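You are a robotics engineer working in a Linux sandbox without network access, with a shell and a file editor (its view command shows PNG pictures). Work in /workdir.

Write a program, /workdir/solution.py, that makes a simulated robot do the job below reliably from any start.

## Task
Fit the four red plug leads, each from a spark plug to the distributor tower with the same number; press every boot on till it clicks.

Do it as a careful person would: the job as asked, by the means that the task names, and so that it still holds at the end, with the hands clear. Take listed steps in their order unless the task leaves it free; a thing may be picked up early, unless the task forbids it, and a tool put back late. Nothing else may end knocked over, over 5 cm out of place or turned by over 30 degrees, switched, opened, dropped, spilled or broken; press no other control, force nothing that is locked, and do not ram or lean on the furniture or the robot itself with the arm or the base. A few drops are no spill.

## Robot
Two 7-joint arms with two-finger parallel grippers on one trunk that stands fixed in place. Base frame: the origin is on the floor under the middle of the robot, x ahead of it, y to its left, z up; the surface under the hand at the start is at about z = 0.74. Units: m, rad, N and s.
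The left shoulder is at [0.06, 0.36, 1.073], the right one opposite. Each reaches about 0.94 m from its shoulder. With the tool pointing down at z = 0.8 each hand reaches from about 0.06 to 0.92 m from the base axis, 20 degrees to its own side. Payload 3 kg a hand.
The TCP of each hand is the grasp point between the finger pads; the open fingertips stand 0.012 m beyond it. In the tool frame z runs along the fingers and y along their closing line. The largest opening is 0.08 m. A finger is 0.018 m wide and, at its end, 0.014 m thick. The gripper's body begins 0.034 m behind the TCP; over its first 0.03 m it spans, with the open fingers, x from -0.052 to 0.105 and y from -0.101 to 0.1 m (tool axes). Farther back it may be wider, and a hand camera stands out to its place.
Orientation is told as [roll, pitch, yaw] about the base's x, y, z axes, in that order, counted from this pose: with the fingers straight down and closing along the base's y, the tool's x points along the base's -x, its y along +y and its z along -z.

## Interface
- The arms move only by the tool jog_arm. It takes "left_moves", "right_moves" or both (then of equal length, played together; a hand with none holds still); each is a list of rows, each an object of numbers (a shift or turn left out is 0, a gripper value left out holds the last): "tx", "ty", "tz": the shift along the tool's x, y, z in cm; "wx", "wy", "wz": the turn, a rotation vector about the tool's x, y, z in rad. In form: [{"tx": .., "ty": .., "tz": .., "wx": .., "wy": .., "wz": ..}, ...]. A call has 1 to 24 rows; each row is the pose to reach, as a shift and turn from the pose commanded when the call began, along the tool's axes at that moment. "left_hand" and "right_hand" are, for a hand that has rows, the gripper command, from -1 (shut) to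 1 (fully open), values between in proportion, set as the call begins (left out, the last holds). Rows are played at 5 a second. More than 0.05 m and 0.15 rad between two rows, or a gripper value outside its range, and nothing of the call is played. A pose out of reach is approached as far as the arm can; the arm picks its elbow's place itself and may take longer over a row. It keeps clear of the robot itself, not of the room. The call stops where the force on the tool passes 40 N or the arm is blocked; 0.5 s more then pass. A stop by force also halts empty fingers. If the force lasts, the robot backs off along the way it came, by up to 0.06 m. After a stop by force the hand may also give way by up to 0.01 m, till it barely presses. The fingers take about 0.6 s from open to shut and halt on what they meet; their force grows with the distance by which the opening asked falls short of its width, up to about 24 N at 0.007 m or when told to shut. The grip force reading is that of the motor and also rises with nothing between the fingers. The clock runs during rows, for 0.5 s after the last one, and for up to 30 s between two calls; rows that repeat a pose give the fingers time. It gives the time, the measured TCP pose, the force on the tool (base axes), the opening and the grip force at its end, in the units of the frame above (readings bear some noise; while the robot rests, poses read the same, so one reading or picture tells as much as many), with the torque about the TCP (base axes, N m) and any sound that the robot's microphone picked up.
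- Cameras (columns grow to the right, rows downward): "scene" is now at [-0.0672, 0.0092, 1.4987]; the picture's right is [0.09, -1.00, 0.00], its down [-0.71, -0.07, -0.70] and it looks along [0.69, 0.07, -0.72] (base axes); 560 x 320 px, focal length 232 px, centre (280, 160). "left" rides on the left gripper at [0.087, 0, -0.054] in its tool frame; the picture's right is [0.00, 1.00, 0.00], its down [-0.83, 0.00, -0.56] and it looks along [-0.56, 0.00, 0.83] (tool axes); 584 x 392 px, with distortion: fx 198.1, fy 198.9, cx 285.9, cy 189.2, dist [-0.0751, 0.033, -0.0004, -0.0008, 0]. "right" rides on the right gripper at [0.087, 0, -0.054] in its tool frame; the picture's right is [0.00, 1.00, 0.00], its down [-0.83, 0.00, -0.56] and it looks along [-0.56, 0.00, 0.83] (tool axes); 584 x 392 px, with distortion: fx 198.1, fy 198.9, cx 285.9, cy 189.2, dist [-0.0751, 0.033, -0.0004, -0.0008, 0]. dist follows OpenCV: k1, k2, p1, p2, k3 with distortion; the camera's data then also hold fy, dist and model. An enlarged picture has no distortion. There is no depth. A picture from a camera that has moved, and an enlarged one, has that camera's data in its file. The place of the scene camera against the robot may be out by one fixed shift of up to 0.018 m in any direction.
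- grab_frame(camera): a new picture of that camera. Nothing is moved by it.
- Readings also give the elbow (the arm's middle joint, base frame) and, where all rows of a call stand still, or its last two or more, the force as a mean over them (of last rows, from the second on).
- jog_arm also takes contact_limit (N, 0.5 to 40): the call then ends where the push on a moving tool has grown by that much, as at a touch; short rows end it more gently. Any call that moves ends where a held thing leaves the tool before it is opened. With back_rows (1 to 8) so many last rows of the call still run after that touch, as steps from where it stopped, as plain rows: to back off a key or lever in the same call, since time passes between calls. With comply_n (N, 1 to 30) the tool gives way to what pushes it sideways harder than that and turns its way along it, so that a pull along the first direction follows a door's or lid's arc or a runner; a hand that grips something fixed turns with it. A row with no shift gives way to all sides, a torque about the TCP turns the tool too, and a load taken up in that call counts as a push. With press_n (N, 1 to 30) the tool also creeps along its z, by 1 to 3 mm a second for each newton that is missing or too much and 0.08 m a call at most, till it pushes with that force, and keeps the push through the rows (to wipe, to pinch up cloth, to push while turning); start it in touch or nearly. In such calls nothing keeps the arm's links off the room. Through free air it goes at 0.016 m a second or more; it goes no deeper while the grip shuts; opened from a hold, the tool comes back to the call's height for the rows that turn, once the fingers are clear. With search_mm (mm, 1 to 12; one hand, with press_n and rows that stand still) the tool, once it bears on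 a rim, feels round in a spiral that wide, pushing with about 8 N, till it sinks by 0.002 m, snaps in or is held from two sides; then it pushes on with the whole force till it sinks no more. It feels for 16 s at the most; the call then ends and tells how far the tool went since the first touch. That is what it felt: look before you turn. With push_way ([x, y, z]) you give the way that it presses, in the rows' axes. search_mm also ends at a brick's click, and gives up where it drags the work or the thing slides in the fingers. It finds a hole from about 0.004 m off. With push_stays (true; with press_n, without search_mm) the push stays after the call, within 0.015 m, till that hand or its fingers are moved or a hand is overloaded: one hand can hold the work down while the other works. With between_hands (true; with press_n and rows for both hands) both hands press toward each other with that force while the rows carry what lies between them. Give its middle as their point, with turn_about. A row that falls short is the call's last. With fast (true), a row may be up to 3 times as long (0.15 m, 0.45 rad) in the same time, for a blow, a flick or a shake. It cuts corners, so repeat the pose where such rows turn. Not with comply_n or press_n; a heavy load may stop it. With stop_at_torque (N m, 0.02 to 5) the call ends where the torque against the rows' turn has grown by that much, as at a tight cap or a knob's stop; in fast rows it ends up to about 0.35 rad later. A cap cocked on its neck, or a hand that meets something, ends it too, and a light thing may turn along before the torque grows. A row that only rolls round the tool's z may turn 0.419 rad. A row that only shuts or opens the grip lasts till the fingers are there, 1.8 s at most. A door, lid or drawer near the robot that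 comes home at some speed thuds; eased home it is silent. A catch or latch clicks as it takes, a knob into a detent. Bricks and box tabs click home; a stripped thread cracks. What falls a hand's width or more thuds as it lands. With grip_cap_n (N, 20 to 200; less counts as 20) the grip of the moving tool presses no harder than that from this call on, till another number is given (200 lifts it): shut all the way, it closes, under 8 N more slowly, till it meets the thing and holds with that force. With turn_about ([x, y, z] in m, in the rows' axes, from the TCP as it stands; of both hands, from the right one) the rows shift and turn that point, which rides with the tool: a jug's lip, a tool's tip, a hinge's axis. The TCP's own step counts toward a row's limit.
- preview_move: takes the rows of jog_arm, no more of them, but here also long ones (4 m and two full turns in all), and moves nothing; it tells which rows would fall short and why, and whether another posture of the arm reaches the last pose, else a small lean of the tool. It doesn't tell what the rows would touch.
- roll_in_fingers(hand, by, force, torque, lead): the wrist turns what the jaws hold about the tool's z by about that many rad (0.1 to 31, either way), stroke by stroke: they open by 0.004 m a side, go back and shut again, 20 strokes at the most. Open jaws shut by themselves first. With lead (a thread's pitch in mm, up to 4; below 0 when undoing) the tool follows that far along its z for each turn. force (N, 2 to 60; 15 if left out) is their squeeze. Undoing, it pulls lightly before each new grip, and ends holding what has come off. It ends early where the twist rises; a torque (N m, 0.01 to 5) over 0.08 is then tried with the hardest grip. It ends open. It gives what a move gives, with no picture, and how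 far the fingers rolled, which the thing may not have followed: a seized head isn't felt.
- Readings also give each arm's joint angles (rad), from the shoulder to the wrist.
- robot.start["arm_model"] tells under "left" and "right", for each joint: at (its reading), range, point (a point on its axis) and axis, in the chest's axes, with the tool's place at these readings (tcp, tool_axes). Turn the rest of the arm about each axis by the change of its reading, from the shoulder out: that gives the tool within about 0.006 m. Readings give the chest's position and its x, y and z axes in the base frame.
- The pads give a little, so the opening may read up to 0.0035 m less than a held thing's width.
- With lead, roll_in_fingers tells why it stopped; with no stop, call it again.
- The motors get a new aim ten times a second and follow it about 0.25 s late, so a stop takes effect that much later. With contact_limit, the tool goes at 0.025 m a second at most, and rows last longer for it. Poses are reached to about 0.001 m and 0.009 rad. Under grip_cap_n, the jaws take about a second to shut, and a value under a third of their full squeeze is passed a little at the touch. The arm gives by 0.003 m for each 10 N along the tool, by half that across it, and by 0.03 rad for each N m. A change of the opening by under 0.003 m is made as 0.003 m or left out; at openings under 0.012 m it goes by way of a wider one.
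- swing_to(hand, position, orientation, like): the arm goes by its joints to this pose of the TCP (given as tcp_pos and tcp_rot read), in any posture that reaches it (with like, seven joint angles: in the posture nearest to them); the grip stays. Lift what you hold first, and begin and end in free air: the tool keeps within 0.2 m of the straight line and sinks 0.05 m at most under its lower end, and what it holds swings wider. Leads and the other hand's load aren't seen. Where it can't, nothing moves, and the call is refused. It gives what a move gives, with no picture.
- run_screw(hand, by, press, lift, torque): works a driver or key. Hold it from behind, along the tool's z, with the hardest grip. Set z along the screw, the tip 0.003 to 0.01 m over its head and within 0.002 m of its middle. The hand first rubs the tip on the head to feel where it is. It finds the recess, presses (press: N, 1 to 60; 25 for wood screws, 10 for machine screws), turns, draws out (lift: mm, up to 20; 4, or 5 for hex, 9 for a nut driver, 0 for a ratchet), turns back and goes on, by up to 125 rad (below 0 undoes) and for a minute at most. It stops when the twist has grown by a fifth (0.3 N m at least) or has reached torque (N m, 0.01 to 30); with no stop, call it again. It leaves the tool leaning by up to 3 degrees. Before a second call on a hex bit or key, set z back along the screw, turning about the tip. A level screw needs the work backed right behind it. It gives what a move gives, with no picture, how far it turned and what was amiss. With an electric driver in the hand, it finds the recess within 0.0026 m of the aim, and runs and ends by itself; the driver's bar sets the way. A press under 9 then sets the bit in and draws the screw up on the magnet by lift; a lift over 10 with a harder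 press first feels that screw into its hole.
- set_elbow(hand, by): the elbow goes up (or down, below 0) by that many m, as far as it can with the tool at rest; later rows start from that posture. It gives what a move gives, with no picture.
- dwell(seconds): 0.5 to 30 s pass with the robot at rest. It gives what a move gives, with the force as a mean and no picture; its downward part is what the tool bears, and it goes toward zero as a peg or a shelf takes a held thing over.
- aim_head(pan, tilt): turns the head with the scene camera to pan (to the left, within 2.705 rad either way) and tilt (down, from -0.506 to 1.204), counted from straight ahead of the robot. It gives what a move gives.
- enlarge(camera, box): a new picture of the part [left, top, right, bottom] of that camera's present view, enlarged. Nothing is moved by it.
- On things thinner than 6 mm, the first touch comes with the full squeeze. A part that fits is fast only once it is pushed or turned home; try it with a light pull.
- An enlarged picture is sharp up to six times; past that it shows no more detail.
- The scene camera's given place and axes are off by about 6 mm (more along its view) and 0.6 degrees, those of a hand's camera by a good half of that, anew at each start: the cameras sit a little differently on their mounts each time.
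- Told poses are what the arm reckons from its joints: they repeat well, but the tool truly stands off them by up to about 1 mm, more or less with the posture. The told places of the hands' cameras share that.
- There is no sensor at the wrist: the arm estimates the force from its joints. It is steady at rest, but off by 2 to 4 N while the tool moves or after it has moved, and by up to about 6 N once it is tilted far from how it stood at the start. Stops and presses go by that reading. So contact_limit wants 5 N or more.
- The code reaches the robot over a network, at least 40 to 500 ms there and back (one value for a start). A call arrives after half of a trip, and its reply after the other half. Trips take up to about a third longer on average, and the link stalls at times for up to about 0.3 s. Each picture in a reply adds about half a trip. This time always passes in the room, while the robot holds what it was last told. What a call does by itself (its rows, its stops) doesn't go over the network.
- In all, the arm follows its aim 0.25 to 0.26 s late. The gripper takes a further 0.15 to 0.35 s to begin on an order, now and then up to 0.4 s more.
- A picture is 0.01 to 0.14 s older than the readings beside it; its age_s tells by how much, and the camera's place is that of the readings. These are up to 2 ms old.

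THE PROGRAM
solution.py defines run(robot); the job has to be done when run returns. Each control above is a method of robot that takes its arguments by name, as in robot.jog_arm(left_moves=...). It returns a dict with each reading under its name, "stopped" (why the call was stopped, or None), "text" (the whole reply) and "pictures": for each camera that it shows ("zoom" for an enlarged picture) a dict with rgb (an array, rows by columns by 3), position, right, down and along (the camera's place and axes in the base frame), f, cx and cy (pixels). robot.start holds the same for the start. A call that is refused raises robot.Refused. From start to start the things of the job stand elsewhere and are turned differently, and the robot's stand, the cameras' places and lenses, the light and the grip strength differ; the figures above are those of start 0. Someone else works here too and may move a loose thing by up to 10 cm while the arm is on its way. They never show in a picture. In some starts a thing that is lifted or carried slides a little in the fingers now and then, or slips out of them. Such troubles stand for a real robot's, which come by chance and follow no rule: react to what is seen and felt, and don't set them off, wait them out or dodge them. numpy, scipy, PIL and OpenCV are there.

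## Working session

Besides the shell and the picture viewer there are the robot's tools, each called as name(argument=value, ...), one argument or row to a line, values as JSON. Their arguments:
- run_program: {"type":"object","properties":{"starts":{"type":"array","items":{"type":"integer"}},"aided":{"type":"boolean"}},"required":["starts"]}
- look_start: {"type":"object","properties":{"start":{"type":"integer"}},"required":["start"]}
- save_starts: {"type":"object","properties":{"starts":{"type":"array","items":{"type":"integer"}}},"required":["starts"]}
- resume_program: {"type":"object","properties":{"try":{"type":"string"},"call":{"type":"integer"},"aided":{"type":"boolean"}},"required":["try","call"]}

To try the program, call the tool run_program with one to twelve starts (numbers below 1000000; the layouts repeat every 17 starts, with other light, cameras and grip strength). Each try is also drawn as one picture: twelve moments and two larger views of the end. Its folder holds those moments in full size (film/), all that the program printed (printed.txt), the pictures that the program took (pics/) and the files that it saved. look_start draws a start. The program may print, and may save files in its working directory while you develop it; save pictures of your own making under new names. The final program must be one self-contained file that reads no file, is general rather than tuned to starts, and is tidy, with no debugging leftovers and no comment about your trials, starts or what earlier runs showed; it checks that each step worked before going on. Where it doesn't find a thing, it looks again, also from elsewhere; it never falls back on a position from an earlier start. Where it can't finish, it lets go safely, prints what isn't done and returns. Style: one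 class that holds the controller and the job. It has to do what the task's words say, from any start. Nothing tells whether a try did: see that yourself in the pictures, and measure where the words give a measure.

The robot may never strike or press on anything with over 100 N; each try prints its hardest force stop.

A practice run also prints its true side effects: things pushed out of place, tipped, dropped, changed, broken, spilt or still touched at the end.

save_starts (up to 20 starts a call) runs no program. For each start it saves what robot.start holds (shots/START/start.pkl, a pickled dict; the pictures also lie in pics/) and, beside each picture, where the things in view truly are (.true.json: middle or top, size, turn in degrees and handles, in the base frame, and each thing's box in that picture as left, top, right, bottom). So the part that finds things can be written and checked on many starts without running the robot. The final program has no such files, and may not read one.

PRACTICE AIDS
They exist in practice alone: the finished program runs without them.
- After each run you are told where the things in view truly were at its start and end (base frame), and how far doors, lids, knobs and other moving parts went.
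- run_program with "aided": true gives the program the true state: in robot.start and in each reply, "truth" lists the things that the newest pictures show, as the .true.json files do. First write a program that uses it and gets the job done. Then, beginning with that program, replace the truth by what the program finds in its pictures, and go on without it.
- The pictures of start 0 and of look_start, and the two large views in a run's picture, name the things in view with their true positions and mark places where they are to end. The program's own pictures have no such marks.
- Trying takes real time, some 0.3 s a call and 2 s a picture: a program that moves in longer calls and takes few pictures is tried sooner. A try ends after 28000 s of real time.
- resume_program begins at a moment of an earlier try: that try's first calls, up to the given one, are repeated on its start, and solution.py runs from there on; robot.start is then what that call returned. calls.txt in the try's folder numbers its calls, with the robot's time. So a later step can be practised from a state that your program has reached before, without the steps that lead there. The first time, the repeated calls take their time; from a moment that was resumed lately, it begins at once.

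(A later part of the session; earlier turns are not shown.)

```bash
cd /workdir && sed -n 1,420p src/job.py
```

```text
# ---------------------------------------------------------------- the job

class LeadFitter:
    """Finds the engine, then takes each lead with both hands and presses its boots on.

    Posts 0 to 3 are the spark plugs and 4 to 7 the towers.
    """

    def __init__(self, robot):
        self.robot, self.now = robot, robot.start
        self.mounts = {camera: picture(data) for camera, data in robot.start["pictures"].items()}
        for hand in HANDS:
            place, axes = self.pose(hand)
            mount = self.mounts[hand]
            mount.origin, mount.axes = (mount.origin - place) @ axes, axes.T @ mount.axes
        self.errors = {camera: np.zeros(6) for camera in self.mounts}
        self.joint_ranges = {hand: np.array(robot.start["arm_model"][hand]["range"]) for hand in HANDS}
        self.centre, self.heading = np.array([0.65, 0, CAP_TOP]), 0.0
        self.pairs = {}                         # number: (plug, tower)
        self.holds = {}                         # hand: the boot that it holds, in the tool's frame
        self.seated = {}                        # post: the hand and the tool's pose that fitted it
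        self.missed = []                        # places where a grasp or a landing came to nothing

    # ------------------------------------------------------------ moving

    def pose(self, hand):
        turned = Rotation.from_euler("xyz", self.now[hand + "_tcp_rot"]).as_matrix()
        return np.array(self.now[hand + "_tcp_pos"]), turned @ TOOL_DOWN

    def width(self, hand):
        return self.now[hand + "_gripper_width"]

    def rows(self, paths):
        """One list of poses for each hand, as the robot takes them."""
        moves = {}
        for hand, poses in paths.items():
            start, axes = self.pose(hand)
            steps = [np.r_[100 * (place - start) @ axes, Rotation.from_matrix(axes.T @ goal).as_rotvec()]
                     for place, goal in poses]
            moves[hand + "_moves"] = [dict(zip(("tx", "ty", "tz", "wx", "wy", "wz"), step.tolist())) for step in steps]
        return moves

    def jog(self, paths, openings=None, **options):
        grips = {hand + "_hand": opening / 0.04 - 1 for hand, opening in (openings or {}).items()}
        self.now = self.robot.jog_arm(**self.rows(paths), **grips, **options)

    def can_reach(self, paths):
        return "fall short" not in self.robot.preview_move(**self.rows(paths))["text"]

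    def move(self, paths, pace=0.04, openings=None, **options):
        """Takes the hands through their waypoints together, and tells whether they arrived."""
        rows = {hand: [self.pose(hand)] for hand in paths}
        for goals in zip(*paths.values()):
            legs = [(row, *row[-1], place - row[-1][0], Rotation.from_matrix(axes @ row[-1][1].T).as_rotvec())
                    for row, (place, axes) in zip(rows.values(), goals)]
            count = 1 + int(max(max(np.linalg.norm(shift) / pace, np.linalg.norm(swing) / min(4 * pace, 0.13))
                                for *_, shift, swing in legs))
            for row, place, axes, shift, swing in legs:
                row += [(place + part * shift, turn(part * swing) @ axes) for part in np.arange(1, count + 1) / count]
        for first in range(1, len(row), 24):
            batch = {hand: poses[first:first + 24] for hand, poses in rows.items()}
            self.jog(batch, openings, **options)
            if self.now["stopped"] or not all(self.is_at(hand, poses[-1], 0.02) for hand, poses in batch.items()):
                return False
        return True

    def is_at(self, hand, pose, within):
        place, axes = self.pose(hand)
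        return max(np.linalg.norm(place - pose[0]), Rotation.from_matrix(axes.T @ pose[1]).magnitude() / 5) < within

    def travel(self, paths, **options):
        """A move through free air, which has to arrive with all that the hands hold."""
        arrived = self.move(paths, **options)
        if not all(map(self.has_boot, self.holds)):
            raise RuntimeError("a boot has slipped from the fingers")
        if self.now["stopped"]:
            raise RuntimeError(self.now["stopped"])
        if not arrived:
            for hand in paths:
                self.relax(hand)
            raise RuntimeError("a pose is out of reach")

    def relax(self, hand):
        """Swings an arm that has wound itself up into its usual posture, high over the engine."""
        angles = np.array(self.now[hand + "_joint angles"])
        margin = np.abs(self.joint_ranges[hand] - angles[:, None]).min()
        if margin < 0.1 or angles[1] < 0.05 or HANDS[hand] * self.now[hand + "_elbow"][1] < 0.36:
            place, axes = self.pose(hand)
            if abs(self.offset_of(place)[1]) < 0.25:
                self.move({hand: [(np.r_[place[:2], CAP_TOP + 0.24], axes)]})
            self.now = self.robot.swing_to(hand=hand, position=self.now[hand + "_tcp_pos"],
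                                           orientation=self.now[hand + "_tcp_rot"], like=ELBOW_OUT)

    def set_fingers(self, hand, opening):
        self.jog({hand: [self.pose(hand)] * 2}, {hand: opening})

    def let_go(self, hand):
        """Opens a little and draws the fingers back off the boot."""
        self.holds.pop(hand, None)
        self.set_fingers(hand, RELEASE)
        pose = self.pose(hand)
        self.move({hand: [shifted(pose, -0.04 * pose[1][:, 2])]}, pace=0.02)

    def park(self, *hands):
        """Raises those of the hands that are empty and takes them aside, out of the scene camera's way."""
        paths = {}
        for hand in hands:
            side, (place, axes) = HANDS[hand], self.pose(hand)
            goal = self.at([-0.06, 0.32 * side, 0.15]), tool_frame(-UP, self.toward(100 * side), 85)
            if hand not in self.holds and not self.is_at(hand, goal, 0.02):
                paths[hand] = [(place + max(0, 0.7 * (goal[0][2] - place[2])) * UP, axes), goal]
        if paths:
            self.travel(paths)
        for hand in paths:
            self.relax(hand)

    # ------------------------------------------------------------ looking

    def look(self, camera, target, half):
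        """An enlarged picture that spans `half` metres to either side of the target."""
        view = Item(**vars(self.mounts[camera]))
        if camera in HANDS:
            place, axes = self.pose(camera)
            view.origin, view.axes = place + axes @ view.origin, axes @ view.axes
        view = corrected(view, self.errors[camera])
        size = np.array(view.rgb.shape[1::-1])
        span = size * np.clip(half * view.f / max((target - view.origin) @ view.axes[:, 2], 0.01) / size[0], 1 / 12, 0.5)
        middle = np.clip(project(view, target), span, size - span)
        reply = self.robot.enlarge(camera=camera, box=[round(v) for v in np.r_[middle - span, middle + span].tolist()])
        return corrected(picture(reply["pictures"]["zoom"]), self.errors[camera])

    def viewpoint(self, target, azimuth, lean, distance):
        """The tool's pose at which the hand's camera sees the target clear of the fingers."""
        axes = tool_frame(-UP, self.toward(azimuth), lean)
        return target - axes @ (distance * unit([-0.33, 0, 0.94]) + [0.087, 0, -0.054]), axes

    # ------------------------------------------------------------ the engine

    def at(self, offset):
        return self.centre + np.asarray(offset) @ turn(np.radians(self.heading) * UP).T

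    def offset_of(self, place):
        return (place - self.centre) @ turn(np.radians(self.heading) * UP)

    def toward(self, azimuth):
        return level(self.heading + azimuth)

    def find_engine(self):
        """Finds the engine by its labels in the scene camera, turning the head if need be."""
        for pan, tilt in ((None, None), (0.0, 0.8), (0.4, 0.7), (-0.4, 0.7)):
            if pan is not None:
                self.park(*HANDS)
                self.now = self.robot.aim_head(pan=pan, tilt=tilt)
                self.mounts["scene"] = picture(self.robot.grab_frame(camera="scene")["pictures"]["scene"])
            for guess in find_caps(self.look("scene", self.centre, 0.55)):
                pic = self.look("scene", guess + [0.05, 0, 0], 0.2)
                found = {heading: find_labels(pic, guess, heading, [0], 0.015) for heading in range(-30, 31, 6)}
                heading = max(found, key=lambda h: found[h][1].sum())
                pixels, contrast = found[heading]
                if contrast[0] > LABEL_CONTRAST and np.sum(contrast > LABEL_CONTRAST) >= 4:
                    self.centre, self.heading = cast(pic, pixels[0], CAP_TOP), float(heading)
                    return Item(camera="scene", pic=pic, pixels=pixels, seen=contrast > LABEL_CONTRAST)
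        raise RuntimeError("the engine was not found")

    def sight_engine(self, hand, azimuth, lean):
        """Finds the labels in a hand's picture from this side."""
        target = self.at([0.05, 0, -0.01])
        self.travel({hand: [self.viewpoint(target, azimuth, lean, 0.25)]})
        pic = self.look(hand, target, 0.23)
        pixels, contrast = find_labels(pic, self.centre, self.heading, np.arange(-0.016, 0.017, 0.004), 0.06)
        if contrast[0] > LABEL_CONTRAST:
            self.centre = cast(pic, pixels[0], CAP_TOP)
        return Item(camera=hand, pic=pic, pixels=pixels, seen=np.minimum(contrast, contrast[0]) > LABEL_CONTRAST)

    def calibrate(self, sights):
        """Fits the engine's place and the cameras' mounting errors to the labels that were seen."""
        centre, heading = self.centre, self.heading
        labels = np.vstack([np.zeros(3), PLUG_LABELS])

        def residual(x):
            self.centre, self.heading = centre + [x[0], x[1], 0], heading + x[2]
            self.errors = dict(zip(("scene", *HANDS), x[3:].reshape(3, 6)))
            return np.concatenate([
                (project(corrected(s.pic, self.errors[s.camera]), self.at(labels)) - s.pixels)[s.seen].ravel()
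                * np.linalg.norm(s.pic.origin - centre) / s.pic.f / 0.0003 for s in sights])

        spread = np.r_[0.02, 0.02, 5, [0.012] * 3, [0.01] * 3, [0.003, 0.003, 0.007, 0.006, 0.006, 0.006] * 2]
        x = solve(residual, np.zeros(len(spread)), spread, soft=3, rounds=10)
        return np.median(np.abs(residual(x))) < 1.5

    def read_numbers(self, sights):
        """Pairs each plug with the tower of the same number; the pairs with far towers come first."""
        pics = [corrected(s.pic, self.errors[s.camera]) for s in sights if s.camera in HANDS]
        posts = []
        for labels, size in ((PLUG_LABELS, PLUG_LABEL), (np.pad(CAP_CELLS, ((0, 0), (0, 1))), CAP_LABEL)):
            match = np.array([np.max([read_digit(pic, self.at(label), self.heading, size) for pic in pics], 0)
                              for label in labels]).T
            numbers, order = linear_sum_assignment(-match)
            if match[numbers, order].min() < 0.75:
                return False
            posts.append(order)
        pairs = {number + 1: (int(plug), 4 + int(tower)) for number, (plug, tower) in enumerate(zip(*posts))}
        self.pairs = dict(sorted(pairs.items(), key=lambda p: (-POSTS[p[1][1], 0], abs(POSTS[p[1][0], 1]))))
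        return True

    def learn_engine(self):
        sights = [self.find_engine()]
        for views in (((180, 75), (90, 75)), ((195, 80), (75, 70)), ((165, 70), (100, 90))):
            for hand, side in HANDS.items():
                self.park(OTHER[hand])
                sights += [self.sight_engine(hand, side * azimuth, lean) for azimuth, lean in views]
            good = [s.camera for s in sights if s.seen.sum() >= 3]
            if min(map(good.count, HANDS)) >= 2 and self.calibrate(sights) and self.read_numbers(sights):
                return
        raise RuntimeError("the labels on the engine could not be read")

    def obstacles(self, without=None):
        """The engine with its posts and fitted leads, as balls."""
        parts = [balls(np.array([x, -0.145, z]), np.array([x, 0.145, z]), 0.015, 0.012)
                 for x, z in ((0.09, -0.08), (0.09, -0.055), (0.09, -0.0325), (0.11, -0.0325), (0.13, -0.0325),
                              (0.16, -0.02), (0.16, -0.001), (0.18, -0.001))]
        for spoke in level(np.arange(0, 360, 20)):
            parts.append(balls(0.034 * spoke - 0.01 * UP, 0.034 * spoke - 0.05 * UP, 0.01, 0.012))
        parts.append(np.array([[0, 0, -0.03, 0.03], [0, -0.047, -0.035, 0.017], [0, 0, -0.075, 0.02],
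                               [0.166, 0.097, 0.008, 0.019]]))
        for post, tip in enumerate(POSTS):
            if post in self.seated and post != without:
                parts.append(balls(tip - 0.014 * UP, tip + 0.018 * UP, BOOT_RADIUS))
            elif post != without:
                parts.append(balls(tip - 0.02 * UP, tip - 0.005 * UP, 0.005))
        for ends in self.pairs.values():
            if all(post in self.seated for post in ends):
                parts.append(arch(*POSTS[list(ends)]))
        parts = np.vstack(parts)
        return np.column_stack([self.at(parts[:, :3]), parts[:, 3]])

    # ------------------------------------------------------------ taking a lead

    def on_bench(self, places):
        """Which of these places are on the open bench around the engine."""
        x, y, _ = np.abs(self.offset_of(places).T)
        ahead = self.offset_of(places)[:, 0]
        return (y < 0.45) & (x < 0.35) & ((ahead < 0.05) | (y > 0.19)) & (np.maximum(x, y) > 0.055)

    def survey(self, pic):
        """The loose boots in a picture, and the red cords as balls."""
        boots = [laid_flat(refine_resting([pic], boot, 0.0003, 3, 0.003))
                 for boot in spot_boots(pic, [0], self.on_bench)]
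        grid = plan_grid(self.at([-0.1, 0, CORD_RADIUS - CAP_HEIGHT]), self.heading, (0.22, 0.44), 0.004).reshape(-1, 3)
        pixels = project(pic, grid)
        cords = grid[(redness(sample(pic.smooth, pixels)) > 0.33) & in_view(pic, pixels) & self.on_bench(grid)]
        return [b for b in boots if b.share > 0.55], np.column_stack([cords, np.full(len(cords), 0.002)])

    def survey_bench(self):
        return self.survey(self.look("scene", self.at([-0.11, 0, -CAP_HEIGHT]), 0.36))

    def search_bench(self):
        """Looks for loose boots from one place after another, till there are some."""
        self.park(*HANDS)
        boots, cords = self.survey_bench()
        for hand, side in HANDS.items():
            for x, y in ((-0.1, 0.3), (0.1, 0.3)):
                if not boots:
                    target = self.at([x, side * y, -CAP_HEIGHT])
                    self.travel({hand: [self.viewpoint(target, side * 120, 80, 0.35)]})
                    boots, cords = self.survey(self.look(hand, target, 0.3))
            self.park(hand)
        return boots, cords

    def choose_grasp(self, boots, cords):
        """The boot, lean and opening that leave the hand the most room; those in front are preferred."""
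        engine, options = self.obstacles(), []
        for boot in boots:
            loose = np.vstack([cords] + [boot_balls(other) for other in boots if other is not boot])
            x, y, _ = self.offset_of(boot.mouth)
            azimuth = wrap(bearing(boot.out) - self.heading)
            hand = "left" if np.sin(np.radians(azimuth)) + 2 * y > 0 else "right"
            doubt = (0.02 * max(0, 0.9 - boot.share) + 0.01 * x + 0.0001 * max(0, abs(wrap(azimuth - 110 * HANDS[hand])) - 60)
                     + 0.004 * sum(np.linalg.norm(boot.mouth - place) < 0.02 for place in self.missed))
            for lean, cost in ((LEAN, 0), (15, 0.004), (0, 0.0045), (-15, 0.005)):
                pose = holding_pose(plain_hold(lean), boot.mouth, boot.out, UP)
                fixed = min(clearance(shifted(pose, lift * UP), 0.04, engine) for lift in (0, 0.03, 0.06))
                for opening, room in ((0.036, 0.004), (0.031, 0.003), (0.027, 0.002)):
                    gap = min(clearance(pose, opening, loose), room) + 3 * min(fixed - 0.012, 0)
                    options.append(Item(boot=boot, hand=hand, lean=lean, opening=opening, fixed=fixed,
                                        worth=gap - cost - doubt))
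        return max((option for option in options if option.fixed > 0.003), key=lambda option: option.worth, default=None)

    def grasp(self, hand, boot, lean, opening, way):
        """Comes to the boot against the direction `way` and shuts the fingers on it."""
        pose = holding_pose(plain_hold(lean), boot.mouth, boot.out, UP)
        self.travel({hand: [shifted(pose, 0.024 * way)]}, pace=0.015, openings={hand: opening})
        self.move({hand: [shifted(pose, lift * way) for lift in (0.005, 0.003, 0.0015, 0)]}, pace=0.005, contact_limit=9)
        if np.linalg.norm(self.pose(hand)[0] - pose[0]) < 0.003:
            self.set_fingers(hand, 0)
            if self.has_boot(hand):
                self.holds[hand] = plain_hold(lean)
                return
            self.set_fingers(hand, opening)
        self.missed.append(boot.mouth)
        self.move({hand: [shifted(pose, 0.05 * way)]})
        raise RuntimeError("the fingers did not get the boot")

    def has_boot(self, hand):
        return 0.015 < self.width(hand) < 0.0215

    def take_boot(self):
        """Takes one boot of a loose lead from the bench."""
        choice = self.choose_grasp(*self.search_bench())
        if choice is None:
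            raise RuntimeError("no loose lead is to be seen within reach")
        hand, boot = choice.hand, choice.boot
        pose = holding_pose(plain_hold(choice.lean), boot.mouth, boot.out, UP)
        outside = 0.06 * self.toward(90 * HANDS[hand]) + 0.13 * UP
        self.travel({hand: [shifted(pose, outside), shifted(pose, 0.05 * UP)]}, openings={hand: 0.06})
        seen = refine_resting([self.look(hand, boot.mouth - GRIP_STATION * boot.out, 0.1)], boot, 0.0007, 6, 0.004)
        if seen.share < 0.6:
            self.missed.append(boot.mouth)
            raise RuntimeError("the boot is no longer where it was seen")
        self.grasp(hand, laid_flat(seen), choice.lean, choice.opening, UP)

    def hanging_pose(self, hand, mouth, dip=60):
        """The tool's pose at which the held boot's mouth is here and dips toward the hand's own side."""
        return holding_pose(self.holds[hand], mouth, slanted(self.heading + 100 * HANDS[hand], dip), UP)

    def choose_landing(self, side, outward, boots, cords):
        """A free spot on this side of the bench, in front of the engine, to stand a boot on."""
        loose = np.vstack([np.empty((0, 4))] + [boot_balls(boot) for boot in boots])

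        def worth(spot):
            x, y, _ = self.offset_of(spot)
            track = np.linspace(spot - 0.045 * outward, spot + 0.025 * outward, 6)[:, None, :2]
            return (np.linalg.norm(loose[:, :2] - track, axis=-1).min(initial=0.06)
                    + np.linalg.norm(cords[:, :2] - track, axis=-1).min(initial=0.025)
                    - 0.02 * sum(np.linalg.norm(spot - place) < 0.03 for place in self.missed)
                    - 0.1 * abs(x + 0.14) - 0.05 * abs(y - 0.18 * side))

        return max((self.at([x, y * side, -CAP_HEIGHT]) for x in np.arange(-0.19, -0.095, 0.01)
                    for y in np.arange(0.08, 0.25, 0.02)), key=worth)

    def take_far_boot(self, holder):
        """Draws the lead clear, stands its free boot on the bench and takes that with the other hand."""
        hand, side, start = OTHER[holder], HANDS[holder], self.pose(holder)
        self.park(hand)
        stops = [max(self.offset_of(start[0])[0], -0.15), 0.32 * side, 0.22], [-0.16, 0.25 * side, 0.2]
        self.travel({holder: [shifted(start, 0.05 * UP)] + [self.hanging_pose(holder, self.at(stop)) for stop in stops]},
                    pace=0.03)
        outward = self.toward(100 * side)
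        lying, cords = self.survey_bench()
        spot = self.choose_landing(-side, outward, lying, cords)
        self.missed.append(spot)
        for beside, above, pace in LANDING:
            self.travel({holder: [self.hanging_pose(holder, spot + beside * outward + above * UP)]}, pace=pace)
        scene = self.look("scene", spot + 0.02 * UP, 0.2)
        boot = self.find_slanted([scene], spot, outward, lying)
        pose = holding_pose(plain_hold(LEAN), boot.mouth, slanted(bearing(-outward), 50), UP)
        self.travel({hand: [shifted(pose, 0.06 * UP)]}, openings={hand: 0.06})
        boot = self.find_slanted([self.look(hand, boot.mouth + 0.015 * UP, 0.09), scene], boot.mouth, outward, lying)
        pose = holding_pose(plain_hold(LEAN), boot.mouth, boot.out, UP)
        self.grasp(hand, boot, LEAN, 0.042, -pose[1][:, 2])

    def find_slanted(self, pics, spot, outward, lying):
        """The boot near the spot that stands on its rim, on the bench or a cord, with room for a hand."""
        def near(places):
            return np.linalg.norm(places - spot, axis=1) < 0.13 / len(pics)

        def can_be_taken(boot):
            pose = holding_pose(plain_hold(LEAN), boot.mouth, boot.out, UP)
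            return (boot.share > 0.7 and 18 < dip_of(boot.out) < 68 and across(boot.out, UP) @ outward < -0.7
                    and all(np.linalg.norm(boot.mouth - other.mouth) > 0.015 for other in lying)
                    and clearance(pose, 0.06, self.obstacles()) > 0.015)

        boots = [refine_resting(pics, guess, 0.0015, 12, 0.004) for floor in (BENCH, BENCH + 2 * CORD_RADIUS)[:len(pics)]
                 for pic in pics for guess in spot_boots(pic, [25, 40, 55, 70], near, floor)]
        best = max(filter(can_be_taken, boots), key=lambda boot: boot.share, default=None)
        if best is None:
            raise RuntimeError("the free boot of the lead does not stand as it should")
        return best

    def lay_down(self, hand):
        """Lays this hand's boot on the bench in front of the engine; the other hand keeps its own."""
        paths = {}
        for holder, hold in self.holds.items():
            y, height, dip = (0.2, 0.03, min(20, lean_of(hold))) if holder == hand else (0.17, 0.05, LEAN)
            goal = self.hanging_pose(holder, self.at([-0.15, y * HANDS[holder], height - CAP_HEIGHT]), dip)
            paths[holder] = [(np.r_[place[:2], CAP_TOP + 0.11], axes) for place, axes in (self.pose(holder), goal)] + [goal]
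        self.travel(paths, pace=0.025)
        self.let_go(hand)

    # ------------------------------------------------------------ fitting a lead

    def measure_hold(self, hand):
        """Sees how the boot now sits in the fingers, and tells whether it can be pressed on like that."""
        (place, axes), hold = self.pose(hand), self.holds[hand]
        pic = self.look(hand, place + axes @ (hold.mouth - 0.012 * hold.out), 0.065)
        pic.origin, pic.axes = (pic.origin - place) @ axes, axes.T @ pic.axes
        fits = [refine_held(pic, hold, slide) for slide in (0, 0.005, -0.005, 0.01, -0.01)]
        self.holds[hand] = max(fits, key=lambda fit: fit.share)
        return fit_to_press(self.holds[hand])

    def seat_pose(self, hold, post, azimuth, height=-SEAT_DEPTH):
        """The tool's pose at which the boot's mouth is this high over the post's tip."""
        return holding_pose(hold, self.at(POSTS[post]) + height * UP, -UP, self.toward(azimuth))

    def waiting_pose(self, hand, post, azimuth):
        pose = self.seat_pose(self.holds[hand], post, azimuth, 0.04)
        return shifted(pose, 0.06 * self.toward(azimuth))

    def choose_azimuth(self, hand, post):
        """The side from which this hand has the most room at the post, of those that its arm can reach."""
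        engine = self.obstacles(without=post)

        def worth(azimuth):
            pose = self.seat_pose(plain_hold(LEAN), post, azimuth)
            room = min(clearance(shifted(pose, lift * UP), RELEASE, engine) for lift in (0, 0.03))
            return min(room, 0.007) - 0.00008 * abs(abs(azimuth) - 100)

        azimuths = sorted((HANDS[hand] * azimuth for azimuth in range(80, 211, 5)), key=worth, reverse=True)
```

```bash
cd /workdir && sed -n 420,560p src/job.py; cat src/dev.py
```

```text
        azimuths = sorted((HANDS[hand] * azimuth for azimuth in range(80, 211, 5)), key=worth, reverse=True)
        if abs(azimuths[0]) > 150:              # a low elbow keeps the wrist off its stops as the hand comes round
            self.now = self.robot.set_elbow(hand=hand, by=min(-0.01, 1.09 - self.now[hand + "_elbow"][2]))
        for azimuth in azimuths[:8]:
            if self.can_reach({hand: [self.waiting_pose(hand, post, azimuth), self.seat_pose(self.holds[hand], post, azimuth)]}):
                return azimuth
        self.holds[hand].share = 0
        raise RuntimeError("a post is out of reach")

    def press_on(self, hand, post, azimuth):
        """Sets the boot over the post and presses it down till it clicks."""
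        engine = self.obstacles(without=post)
        self.travel({hand: [self.seat_pose(self.holds[hand], post, azimuth, 0.015)]}, pace=0.02)
        for sideways, backward in ((0, 0), (0, 0.002), (0, -0.002), (0.002, 0), (-0.002, 0)):
            if not self.measure_hold(hand):
                return False
            hold, aside = self.holds[hand], sideways * self.toward(azimuth + 90) + backward * self.toward(azimuth)
            over, entered, seat = (shifted(self.seat_pose(hold, post, azimuth, height), aside)
                                   for height in (0.004, -0.009, -SEAT_DEPTH))
            if clearance(seat, 2 * BOOT_RADIUS, engine) < -0.003:
                seat = shifted(self.seat_pose(righted(hold), post, azimuth), aside)
            self.travel({hand: [over]}, pace=0.008)
            self.move({hand: [entered]}, pace=0.004, contact_limit=12)
            if self.pose(hand)[0][2] < entered[0][2] + 0.0035 and self.push_home(hand, entered, seat):
                self.seated[post] = hand, self.pose(hand)
                return True
            self.move({hand: [shifted(self.pose(hand), 0.025 * UP)]}, pace=0.008)
        return False

    def push_home(self, hand, entered, seat):
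        """Pushes an entered boot down till it has clicked, then eases off."""
        place, axes = self.pose(hand)
        goal = np.r_[(place + seat[0] - entered[0])[:2], seat[0][2] - 0.004], seat[1] @ entered[1].T @ axes
        for _ in range(5):
            self.move({hand: [goal]}, pace=0.003)
            clicked, force = "snap" in self.now["text"], self.now[hand + "_contact_force"][2]
            if clicked or self.now["stopped"] or force > 30:
                break
            goal = shifted(self.pose(hand), -0.002 * UP)
        self.move({hand: [shifted(self.pose(hand), force / ARM_STIFFNESS * UP)]})
        return clicked

    def fit_lead(self, plug, tower):
        """With a boot in each hand: presses one onto the plug and then the other onto the tower."""
        first = "left" if POSTS[plug, 1] > 0 else "right"
        self.travel({hand: [shifted(self.pose(hand), 0.04 * UP),
                            holding_pose(self.holds[hand], self.at([-0.15, 0.11 * side, 0.09]), -UP, self.toward(100 * side))]
                     for hand, side in HANDS.items()}, pace=0.03)
        if not all(map(self.measure_hold, HANDS)):
            raise RuntimeError("a boot sits badly in the fingers")
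        tasks = {hand: (post, self.choose_azimuth(hand, post)) for hand, post in ((first, plug), (OTHER[first], tower))}
        self.travel({hand: [self.waiting_pose(hand, *task)] for hand, task in tasks.items()}, pace=0.03)
        for hand, (post, azimuth) in tasks.items():
            if not self.press_on(hand, post, azimuth):
                self.holds[hand].share = 0
                self.travel({hand: [self.waiting_pose(hand, post, azimuth)]}, pace=0.02)
                raise RuntimeError("a boot did not go on")
            self.let_go(hand)
            self.travel({hand: [shifted(self.pose(hand), 0.07 * self.toward(azimuth) + 0.02 * UP)]})
            self.park(hand)

    def pull_off(self, post):
        """Takes a fitted boot off again, so that its lead can be taken up anew."""
        hand, pose = self.seated[post]
        back = -pose[1][:, 2]
        if hand not in self.holds:
            self.park(*HANDS)
            self.travel({hand: [shifted(pose, 0.12 * back), shifted(pose, 0.03 * back)]}, openings={hand: 0.032})
            self.move({hand: [pose]}, pace=0.008, contact_limit=12)
            self.set_fingers(hand, 0)
        self.holds[hand] = plain_hold(LEAN)
        del self.seated[post]
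        self.travel({hand: [shifted(pose, 0.04 * UP)]}, pace=0.008)
        self.travel({hand: [shifted(pose, 0.04 * UP + 0.06 * back)]})

    # ------------------------------------------------------------ the whole

    def advance(self, ends):
        """Does the next thing that the lead between these two posts needs."""
        self.holds = {hand: hold for hand, hold in self.holds.items() if self.has_boot(hand)}
        fitted = [post for post in ends if post in self.seated]
        askew = [hand for hand, hold in self.holds.items() if not fit_to_press(hold)]
        if fitted:
            self.pull_off(fitted[0])
        elif not self.holds:
            self.take_boot()
        elif len(self.holds) == 1:
            self.take_far_boot(*self.holds)
        elif askew:
            self.lay_down(askew[0])
        else:
            self.fit_lead(*ends)

    def is_fitted(self, number):
        return number in self.pairs and all(post in self.seated for post in self.pairs[number])

    def work(self):
        self.learn_engine()
        for number, ends in self.pairs.items():
            self.missed = []
            for _ in range(STEPS_PER_LEAD):
                if not self.is_fitted(number):
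                    self.attempt(self.advance, ends)
            if not self.is_fitted(number):
                return

    def clear_hands(self):
        """Lays down what the hands still hold, unless it hangs on a post, and parks them."""
        for hand in list(self.holds):
            if len(self.seated) % 2 or not self.attempt(self.lay_down, hand):
                self.let_go(hand)
        self.park(*HANDS)

    def attempt(self, step, *arguments):
        """Does a step, and tells whether it went through."""
        try:
            step(*arguments)
            return True
        except (RuntimeError, self.robot.Refused) as trouble:
            print(f"Setback: {trouble}.")
            return False

    def run(self):
        self.attempt(self.work)
        self.attempt(self.clear_hands)
        left = [number for number in (1, 2, 3, 4) if not self.is_fitted(number)]
        print(f"Not fitted: leads {left}." if left else "All four leads are fitted.")


def run(robot):
    LeadFitter(robot).run()


# ================= dev only
import pickle, time, os, traceback
np.set_printoptions(precision=4,suppress=True,linewidth=220)
class Proxy:
    def __init__(s,r): s.r=r; s.start=r.start; s.Refused=r.Refused; s.n=0; s.f=open('log.txt','w')
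    def log(s,*a): print(*a,file=s.f,flush=True)
    def __getattr__(s,name):
        def call(**kw):
            s.n+=1
            try: L=getattr(s.r,name)(**kw)
            except s.Refused as e:
                s.log(s.n,name,'REFUSED',e); raise
            if 'truth' in L and name=='enlarge': pickle.dump(L['truth'],open(f'truth{s.n:03d}.pkl','wb'))
            if 'clock' in L and 'left_tcp_pos' in L:
                extra=[l for l in L['text'].split('\n') if not l.startswith(('left_','right_','chest','head pan','clock')) and 'joints allow' not in l]
                for h in HANDS:
                    if h+'_moves' in kw or kw.get('hand')==h:
                        s.log(s.n,h[0].upper(),L['clock'],len(kw.get(h+'_moves',[])),L[h+'_tcp_pos'],L[h+'_tcp_rot'],'F',L[h+'_contact_force'],'w',L[h+'_gripper_width'],'q',[round(v,1) for v in L[h+'_joint angles']],L['stopped'] or '',extra or '')
            else: s.log(s.n,name,L['text'] if name=='preview_move' else kw)
            return L
        return call
def brief(v):
    if isinstance(v,Item): return '{'+' '.join(f'{k}={brief(x)}' for k,x in vars(v).items() if k not in('pic','rgb','smooth','spine','pixels'))+'}'
    if isinstance(v,(list,tuple)): return '['+' '.join(map(brief,v))+']'
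    if isinstance(v,np.ndarray): return str(v) if v.size<8 else f'<{len(v)}>'
    if isinstance(v,(float,np.floating)): return f'{v:.4f}'
    return str(v)
def traced(name,after=None):
    fn=getattr(LeadFitter,name)
    def w(self,*a,**k):
        t=time.process_time()
        try: r=fn(self,*a,**k)
        except Exception as e:
            self.robot.log('  !!',name,repr(e)); raise
        self.robot.log('  ##',name,brief([x for x in a if isinstance(x,(str,int))]),'->',brief(r)[:900],after(self,*a) if after else '',f'cpu {time.process_time()-t:.1f}')
        return r
    setattr(LeadFitter,name,w)
for n in 'find_engine sight_engine survey choose_grasp choose_landing find_slanted choose_azimuth push_home press_on take_boot take_far_boot fit_lead pull_off lay_down'.split(): traced(n)
traced('calibrate',lambda s,*a:f'{s.centre} {s.heading:.2f} {s.errors}')
traced('read_numbers',lambda s,*a:s.pairs)
traced('measure_hold',lambda s,h:brief(s.holds.get(h))+f' lean {lean_of(s.holds[h]):.1f}')
_adv=LeadFitter.advance
def adv(self,ends):
    pickle.dump({k:v for k,v in vars(self).items() if k not in('robot','now','mounts')}|{'mounts':{c:Item(**{**vars(m),'rgb':np.zeros(m.rgb.shape,np.uint8)[:,:,:0],'smooth':0}) for c,m in self.mounts.items()}},open(f'state{self.robot.n:03d}.pkl','wb'))
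    self.robot.log('== advance',ends,'at call',self.robot.n)
    if STOP_AFTER and self.robot.n>STOP_AFTER: raise KeyboardInterrupt
    return _adv(self,ends)
LeadFitter.advance=adv
def run(robot):
    p=Proxy(robot)
    try:
        if RESUME:
            job=LeadFitter.__new__(LeadFitter); vars(job).update(pickle.loads(RESUME)); job.robot=p; job.now=robot.start
            LeadFitter.learn_engine=lambda s:None
            job.joint_ranges={h:np.array([[-2.86234, 2.86234], [-1.72788, 1.72788], [-2.86234, 2.86234], [0.10472, 3.03687], [-2.86234, 2.86234], [-0.57596, 3.12414], [-3.64774, 2.07694]]) for h in HANDS}
            job.run()
        else: LeadFitter(p).run()
    except KeyboardInterrupt: pass
    except Exception as e: print('CRASH',repr(e)); p.log(traceback.format_exc())
```

```bash
cd /workdir && cat src/vision.py
```

```text
# ---------------------------------------------------------------- geometry

def unit(v):
    v = np.asarray(v, float)
    return v / np.linalg.norm(v, axis=-1, keepdims=True)


def turn(rotvec):
    return Rotation.from_rotvec(rotvec).as_matrix()


def level(degrees):
    """The level direction at this bearing from the base's x axis."""
    a = np.radians(degrees)
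    return np.stack([np.cos(a), np.sin(a), np.zeros_like(a)], -1)


def bearing(v):
    return np.degrees(np.arctan2(v[1], v[0]))


def wrap(degrees):
    return (degrees + 180) % 360 - 180


def slanted(heading, dip):
    """The direction with this bearing that points down by dip (degrees)."""
    d = np.radians(np.asarray(dip, float))[..., None]
    return level(heading) * np.cos(d) - UP * np.sin(d)


def dip_of(v):
    return np.degrees(np.arcsin(np.clip(-v[2], -1, 1)))


def across(v, axis):
    """The unit part of v that is square to axis."""
    return unit(v - axis * np.sum(v * axis, -1, keepdims=True))


def tool_frame(out, side, lean):
    """Tool axes that hold a boot whose mouth faces `out`, from `side`, leaning toward its cable."""
    side = across(side, out)
    s, c = np.sin(np.radians(lean)), np.cos(np.radians(lean))
    x, z = c * out + s * side, s * out - c * side
    return np.column_stack([x, np.cross(z, x), z])


def plain_hold(lean):
    """A boot in the fingers, in the tool's frame, with the fingertips level with its underside."""
    s, c = np.sin(np.radians(lean)), np.cos(np.radians(lean))
    rise = 0.012 * c + 0.009 * abs(s) + 0.0018 - BOOT_RADIUS
    out = np.array([c, 0, s])
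    return Item(mouth=GRIP_STATION * out - rise * np.array([s, 0, -c]), out=out, share=1.0)


def lean_of(hold):
    return np.degrees(np.arctan2(hold.out[2], hold.out[0]))


def fit_to_press(hold):
    return hold.share > 0.5 and 26 < lean_of(hold) < 58 and 0.014 < hold.mouth @ hold.out < 0.036


def righted(hold):
    """The hold after a boot that has turned in the fingers is turned back."""
    back = turn([0, np.radians(min(0, lean_of(hold) - LEAN + 3)), 0])
    return Item(mouth=back @ hold.mouth, out=back @ hold.out)


def holding_pose(hold, mouth, out, side):
    """The tool's pose at which a boot held like this has the given mouth and direction."""
    axes = tool_frame(out, side, lean_of(hold))
    return mouth - axes @ hold.mouth, axes


def shifted(pose, by):
    return pose[0] + by, pose[1]


def balls(start, end, radius, step=0.006):
    """A chain of balls (x, y, z, radius) from one point to another."""
    points = np.linspace(start, end, 2 + int(np.linalg.norm(end - start) / step))
    return np.column_stack([points, np.broadcast_to(radius, len(points))])


def boot_balls(boot):
    return balls(boot.mouth - 0.007 * boot.out, boot.mouth - 0.039 * boot.out, BOOT_RADIUS)


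def arch(plug, tower):
    """The room that a fitted cord may take up between two post tips, as balls."""
    part = np.linspace(0, 1, 40)[:, None]
    height = 0.135 * np.sqrt(4 * part * (1 - part))
    spine = plug + (tower - plug) * part ** 2 * (3 - 2 * part) + (0.028 + height) * UP
    return np.hstack([spine, CORD_RADIUS + 0.2 * height])


def clearance(pose, opening, obstacles):
    """The least gap between the hand and a list of balls."""
    finger = FINGER_BOXES + [0, opening / 2, 0]
    boxes = np.concatenate([HAND_BOXES, finger, finger * [1, -1, 1]])
    near = obstacles[np.linalg.norm(obstacles[:, :3] - pose[0], axis=1) < 0.35]
    local = (near[:, :3] - pose[0]) @ pose[1]
    beyond = np.abs(local[:, None] - boxes.mean(1)) - np.ptp(boxes, axis=1) / 2
    distance = np.linalg.norm(np.maximum(beyond, 0), axis=-1) + np.minimum(beyond.max(-1), 0)
    return np.min(distance - near[:, 3:], initial=1.0)


# ---------------------------------------------------------------- pictures

def picture(data):
    rgb = np.asarray(data["rgb"], np.float32)
    axes = Rotation.from_matrix(np.column_stack([data["right"], data["down"], data["along"]])).as_matrix()
    return Item(rgb=rgb, smooth=cv2.GaussianBlur(rgb, (0, 0), 0.8), origin=np.array(data["position"]),
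                axes=axes, f=data["f"], centre=np.array([data["cx"], data["cy"]]))


def project(pic, points):
    local = (points - pic.origin) @ pic.axes
    return pic.centre + pic.f * local[..., :2] / np.maximum(local[..., 2:], 1e-3)


def cast(pic, pixels, height):
    """Where the rays through these pixels meet the level plane at this height."""
    local = (pixels - pic.centre) / pic.f
    rays = np.concatenate([local, np.ones_like(local[..., :1])], -1) @ pic.axes.T
    return pic.origin + rays * ((height - pic.origin[2]) / np.minimum(rays[..., 2], -1e-3))[..., None]


def corrected(pic, error):
    """The picture with its camera shifted and turned by a mounting error (camera axes)."""
    return Item(**{**vars(pic), "origin": pic.origin + pic.axes @ error[:3], "axes": pic.axes @ turn(error[3:])})


def in_view(pic, pixels, margin=2):
    return np.all((pixels > margin) & (pixels < np.array(pic.rgb.shape[1::-1]) - margin), -1)


def sample(image, pixels):
    flat = pixels.reshape(-1, 2).astype(np.float32) - 0.5
    grid = np.concatenate([flat, np.zeros((-len(flat) % 512, 2), np.float32)]).reshape(-1, 512, 2)
    values = cv2.remap(image, grid, None, cv2.INTER_LINEAR, borderMode=cv2.BORDER_REPLICATE)
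    return values.reshape((-1,) + image.shape[2:])[:len(flat)].reshape(pixels.shape[:-1] + image.shape[2:])


def plan_grid(centre, heading, half, step):
    """A level grid of points as seen from the robot: rows run toward it, columns to its right."""
    a, b = (np.arange(-round(h / step), round(h / step) + 1) * step for h in np.broadcast_to(half, 2))
    return centre - a[:, None, None] * level(heading) - b[None, :, None] * level(heading + 90)


def redness(rgb):
    return (rgb[..., 0] - rgb[..., 1:].max(-1)) / (rgb[..., 0] + rgb[..., 1:].max(-1) + 12)


def ramp(values, low, high):
    return np.clip((values - low) / (high - low), 0, 1).astype(np.float32)


def peak(score):
    """Row and column of the greatest value, to a fraction of a cell."""
    i, j = np.unravel_index(np.argmax(score[1:-1, 1:-1]), np.subtract(score.shape, 2))
    near = score[i:i + 3, j:j + 3]
    shift = [np.clip(0.5 * (a - c) / min(a - 2 * b + c, -1e-9), -1, 1) for a, b, c in (near[:, 1], near[1])]
    return i + 1 + shift[0], j + 1 + shift[1]


def solve(residual, x, spread, start=None, soft=np.inf, rounds=4):
    """Gauss-Newton that keeps x within about `spread` of `start` and discounts residuals over `soft`."""
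    start = x if start is None else start
    for _ in range(rounds):
        r = residual(x)
        slope = np.stack([(residual(x + 1e-3 * e) - r) / 1e-3 for e in np.diag(spread)], 1)
        weighted = slope.T / (1 + (r / soft) ** 2)
        x = x - spread * np.linalg.solve(weighted @ slope + np.eye(len(x)), weighted @ r + (x - start) / spread)
    return x


# ---------------------------------------------------------------- labels

def find_caps(pic):
    """The three likeliest places of the distributor cap: a red disc with a pale middle."""
    grid = plan_grid(np.array([0.65, 0, CAP_TOP]), 0, (0.35, 0.5), 0.002)
    pixels = project(pic, grid)
    red = ramp(redness(sample(pic.smooth, pixels)), 0.15, 0.3) * in_view(pic, pixels)
    radius = np.linalg.norm(plan_grid(np.zeros(3), 0, 0.04, 0.002), axis=-1)
    ring, middle = (radius > 0.022) & (radius < 0.04), radius < 0.012
    score = cv2.filter2D(red, -1, ring / ring.sum() - 0.7 * middle / middle.sum())
    places = []
    for _ in range(3):
        places.append(grid.reshape(-1, 3)[score.argmax()])
        score[np.linalg.norm(grid - places[-1], axis=-1) < 0.05] = -1
    return places


def find_label(pic, guess, heading, size, cells, reach):
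    """Middle and contrast of a block of white squares (`cells`: their offsets) near the guess."""
    step = 0.0004
    half = np.abs(cells).max() + size / 2 + 0.002
    offsets = plan_grid(np.zeros(3), 0, half, step)[..., None, :2] - cells
    rim = np.abs(offsets).max(-1).min(-1) - size / 2
    inner, outer = ramp(-np.abs(rim + 0.0007), -0.0007, 0), ramp(-np.abs(rim - 0.0007), -0.0007, 0)
    grid = plan_grid(guess, heading, half + reach, step)
    pixels = project(pic, grid)
    white = np.log(sample(pic.rgb, pixels)[..., 1] + 40)
    score = cv2.matchTemplate(white, inner / inner.sum() - outer / outer.sum(), cv2.TM_CCORR)
    i, j = np.subtract(peak(score), (len(score) - 1) / 2) * step
    middle = guess - i * level(heading) - j * level(heading + 90)
    return middle, score.max() * in_view(pic, project(pic, plan_grid(middle, heading, half, half))).all()


def find_labels(pic, guess, heading, heights, reach):
    """The cap's label block and the four plug labels: their pixels, and their contrasts."""
    cap, contrast = max((find_label(pic, cast(pic, project(pic, guess), guess[2] + height), heading,
                                    CAP_LABEL, CAP_CELLS, reach) for height in heights), key=lambda found: found[1])
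    found = [(cap, contrast)] + [find_label(pic, cap + turn(np.radians(heading) * UP) @ offset, heading,
                                            PLUG_LABEL, np.zeros((1, 2)), 0.009) for offset in PLUG_LABELS]
    return project(pic, np.array([place for place, _ in found])), np.array([contrast for _, contrast in found])


def read_digit(pic, middle, heading, size):
    """How well a label's ink matches each of the numbers 1 to 4."""
    grey = sample(pic.rgb, project(pic, plan_grid(middle, heading, 0.44 * size, size / 60)))[..., 1]
    ink = ramp(-grey, -0.65 * np.percentile(grey, 80), -0.4 * np.percentile(grey, 80))
    rows, columns = np.nonzero(ink > 0.5)
    if len(rows) < 20:
        return np.zeros(4)
    mid, wide = (columns.min() + columns.max() + 1) / 2, 0.3 * (np.ptp(rows) + 1)
    ink = np.pad(ink[rows.min():rows.max() + 1], ((0, 0), (20, 20)))[:, round(mid - wide) + 20:round(mid + wide) + 20]
    seen = cv2.resize(ink, (6, 9), interpolation=cv2.INTER_AREA).ravel()
    return np.array([np.corrcoef(seen, [int(c) for c in glyph if c != " "])[0, 1] for glyph in GLYPHS])


# ---------------------------------------------------------------- round things

def outline(pic, end, axis, shape):
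    """Points, tangents and inner points along the outline of a turned shape that runs from `end` along `axis`."""
    s = np.concatenate([np.linspace(a, b, round((b - a) / 0.001)) for a, b in shape.spans])
    radius = np.interp(s, *shape.profile.T)
    slope = (np.interp(s + 1e-5, *shape.profile.T) - radius) / 1e-5
    eye = pic.origin - end
    height = eye @ axis
    near = across(eye, axis)
    side = np.cross(axis, near)
    angle = np.arccos(np.clip((radius + slope * (height - s)) / (eye @ near), -0.95, 0.95))
    angle, s, radius, slope = np.r_[angle, -angle], np.tile(s, 2), np.tile(radius, 2), np.tile(slope, 2)
    spokes = np.cos(angle)[:, None] * near + np.sin(angle)[:, None] * side
    inner = end + s[:, None] * axis
    points, tangents = inner + radius[:, None] * spokes, axis + slope[:, None] * spokes
    rim = np.linspace(-1, 1, 13)[:, None] + (np.pi if height < 0 else 0)
    return (np.vstack([points, end + radius[0] * (np.cos(rim) * near + np.sin(rim) * side)]),
            np.vstack([tangents, np.cos(rim) * side - np.sin(rim) * near]),
            np.vstack([inner, np.tile(end + 0.02 * axis, (len(rim), 1))]))


def find_edges(pic, points, tangents, inner, reach):
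    """The edge of a dark thing beside each outline point: its pixel, normal (m a pixel) and weight."""
    pixels = project(pic, points)
    along = unit(project(pic, points + 1e-4 * tangents) - pixels)
    normal = along[:, ::-1] * [1, -1]
    normal *= np.sign(np.sum(normal * (pixels - project(pic, inner)), 1) + 1e-9)[:, None]
    scale = pic.f / np.median((points - pic.origin) @ pic.axes[:, 2])
    span = max(reach * scale, 2.0)
    offsets = np.arange(-round(2 * span) - 5, round(2 * span) + 3) / 2
    spots = (pixels[:, None, None] + offsets[:, None, None] * normal[:, None, None]
             + np.array([-1.5, 0, 1.5])[:, None] * along[:, None, None])
    colours = sample(pic.smooth, spots).mean(2)
    inside, outside, offsets = colours[:, 3:-4, 0], colours[:, 7:, 0], offsets[5:-2]
    rise = outside - inside
    strength = rise / (inside + outside + 150) * ramp(-redness(colours[:, :-7]), -0.35, -0.2)
    best = np.arange(len(pixels)), np.argmax(strength * (1 - 0.5 * (offsets / span) ** 2), 1)
    share = np.maximum(rise - 0.5 * rise[best][:, None], 1e-9) * (np.abs(offsets - offsets[best[1], None]) <= 2.5)
    shift = share @ offsets / share.sum(1)
    return pixels + shift[:, None] * normal, normal / scale, ramp(strength[best], 0.01, 0.05) * in_view(pic, pixels, 4)


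def fit_shape(pics, place, spread, shape, reaches):
    """Moves a turned shape onto its edges in the pictures.

    place(x) gives its end and axis for parameters x that start at zero; a second picture may see
    it a little shifted. Returns x and the share of the outline that lies on an edge.
    """
    spread = np.r_[spread, [0.001] * 3]
    x = zero = np.zeros(len(spread))

    def points(pic, x):
        end, axis = place(x)
        return outline(pic, end if pic is pics[0] else end + x[-3:], axis, shape)

    def residual(x):
        return np.concatenate([np.sum((project(pic, points(pic, x)[0]) - found) * normal, 1) * weight
                               / max(reach / 3, 0.0003, 0.6 * np.linalg.norm(normal[0]))
                               for pic, (found, normal, weight) in zip(pics, edges)])

    for reach in reaches:
        edges = [find_edges(pic, *points(pic, x), reach) for pic in pics]
        x = solve(residual, x, spread, zero, soft=1.0, rounds=3)
    strong = np.concatenate([weight for _, _, weight in edges]) > 0.5
    return x, np.mean(strong & (np.abs(residual(x)) < 1.2))


def refine_resting(pics, boot, height, tilt, reach):
    """Fits a boot to its outline; its mouth may leave its floor by about `height`, its dip change by about `tilt`."""
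    def place(x):
        out = slanted(bearing(boot.out) + x[3], dip_of(boot.out) + x[4])
        mouth = boot.mouth + x[:3] + GRIP_STATION * (out - boot.out)
        mouth[2] = boot.floor + BOOT_RADIUS * np.hypot(*out[:2]) + x[2]
        return mouth, -out

    x, share = fit_shape(pics, place, (0.005, 0.005, height, 15, tilt), BOOT, [reach, 0.7 * reach, 0.0015, 0.001, 0.0007])
    mouth, axis = place(x)
    return Item(mouth=mouth, out=-axis, floor=boot.floor, share=share)


def laid_flat(boot):
    """The boot with its middle where it is, but flat on the bench."""
    out, middle = across(boot.out, UP), boot.mouth - GRIP_STATION * boot.out
    return Item(**{**vars(boot), "mouth": np.r_[middle[:2], BENCH + BOOT_RADIUS] + GRIP_STATION * out, "out": out})


def refine_held(pic, hold, slide):
    """Fits the boot between the fingers to its outline in a picture given in the tool's frame."""
    def place(x):
        out = turn([0, x[3], x[4]]) @ hold.out
        return hold.mouth + x[:3] + slide * hold.out + GRIP_STATION * (out - hold.out), -out

    x, share = fit_shape([pic], place, (0.003, 0.001, 0.003, 0.12, 0.01), HELD_BOOT, [0.003, 0.002, 0.001, 0.0007, 0.0005])
    mouth, axis = place(x)
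    return Item(mouth=mouth, out=-axis, share=share)


def spot_boots(pic, dips, wanted, floor=BENCH):
    """Boots that lie on a floor or rest their mouth on it: dark, with a red cord behind them."""
    red = ramp(redness(pic.smooth), 0.2, 0.4)
    light = np.log(pic.smooth.max(-1) + 15)
    size = BOOT_RADIUS * pic.f / np.linalg.norm(cast(pic, np.array(red.shape[::-1]) / 2, BENCH) - pic.origin)
    step = max(1, int(size / 3))
    window = np.ones((2 * int(0.7 * size) + 1,) * 2)
    beside_dark = light - cv2.erode(light + red, window) > 0.25
    joints = np.argwhere(((red > 0.5) & beside_dark)[::step, ::step])[:, ::-1] * step + 0.5
    joints = joints[wanted(cast(pic, joints, BENCH + 0.015))]
    if not len(joints):
        return []
    guesses = []
    for dip in dips:
        lift = BOOT_RADIUS * np.cos(np.radians(dip)) + BOOT_LENGTH * np.sin(np.radians(dip))
        out = slanted(np.arange(0.0, 360, 6), dip)
        rear = cast(pic, joints, floor + lift)[:, None] + 0.001 * out
        mouth = rear + BOOT_LENGTH * out
        score = boot_likeness(pic, light, red, mouth, rear)
        guesses += [(score[i, j], mouth[i, j], out[j]) for i, j in enumerate(score.argmax(1))]
    boots = []
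    for score, mouth, out in sorted(guesses, key=lambda g: -g[0]):
        if score < 0.5:
            break
        spine = project(pic, np.linspace(mouth, mouth - BOOT_LENGTH * out, 9))
        if all(np.linalg.norm(spine[4] - b.spine, axis=1).min() > 1.1 * size for b in boots):
            boots.append(Item(mouth=mouth, out=out, floor=floor, spine=spine))
    return boots


def boot_likeness(pic, light, red, mouth, rear):
    """0 to 1: how much the picture looks like a boot between these ends."""
    a, b = project(pic, mouth), project(pic, rear)
    radius = BOOT_RADIUS * pic.f / ((mouth + rear) / 2 - pic.origin).dot(pic.axes[:, 2])[..., None]
    facing = np.abs(np.sum(unit(mouth - rear) * unit(mouth - pic.origin), -1, keepdims=True))
    ahead = unit(a - b) * radius
    side = ahead[..., ::-1] * [1, -1]
    inside, outside = [], []
    for part, wide in ((0.08, 1), (0.3, 1), (0.5, 1), (0.7, 1), (0.9, 0.7)):
        for sign in (-1, 1):
            inside.append(a + part * (b - a) + sign * (wide - 0.4) * side)
            outside.append(a + part * (b - a) + sign * (wide + 0.4) * side)
    for sign in (-0.5, 0, 0.5):
        inside.append(a + (facing - 0.4) * ahead + sign * side)
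        outside.append(a + (facing + 0.4) * ahead + sign * side)
    inside, outside = np.array(inside), np.array(outside)
    body = sample(light, inside)
    edge = ramp(sample(light, outside) - np.maximum(body, np.median(body, 0)), 0.1, 0.55) * (1 - sample(red, inside))
    cord = sample(red, np.array([b - k * ahead for k in (0.4, 0.9, 1.5)])).mean(0)
    thin = 1 - sample(red, np.array([b - ahead + side, b - ahead - side])).min(0)
    return (0.7 * edge[:10].mean(0) + 0.3 * edge[10:].mean(0)) * (0.3 + 0.7 * cord * thin)
```

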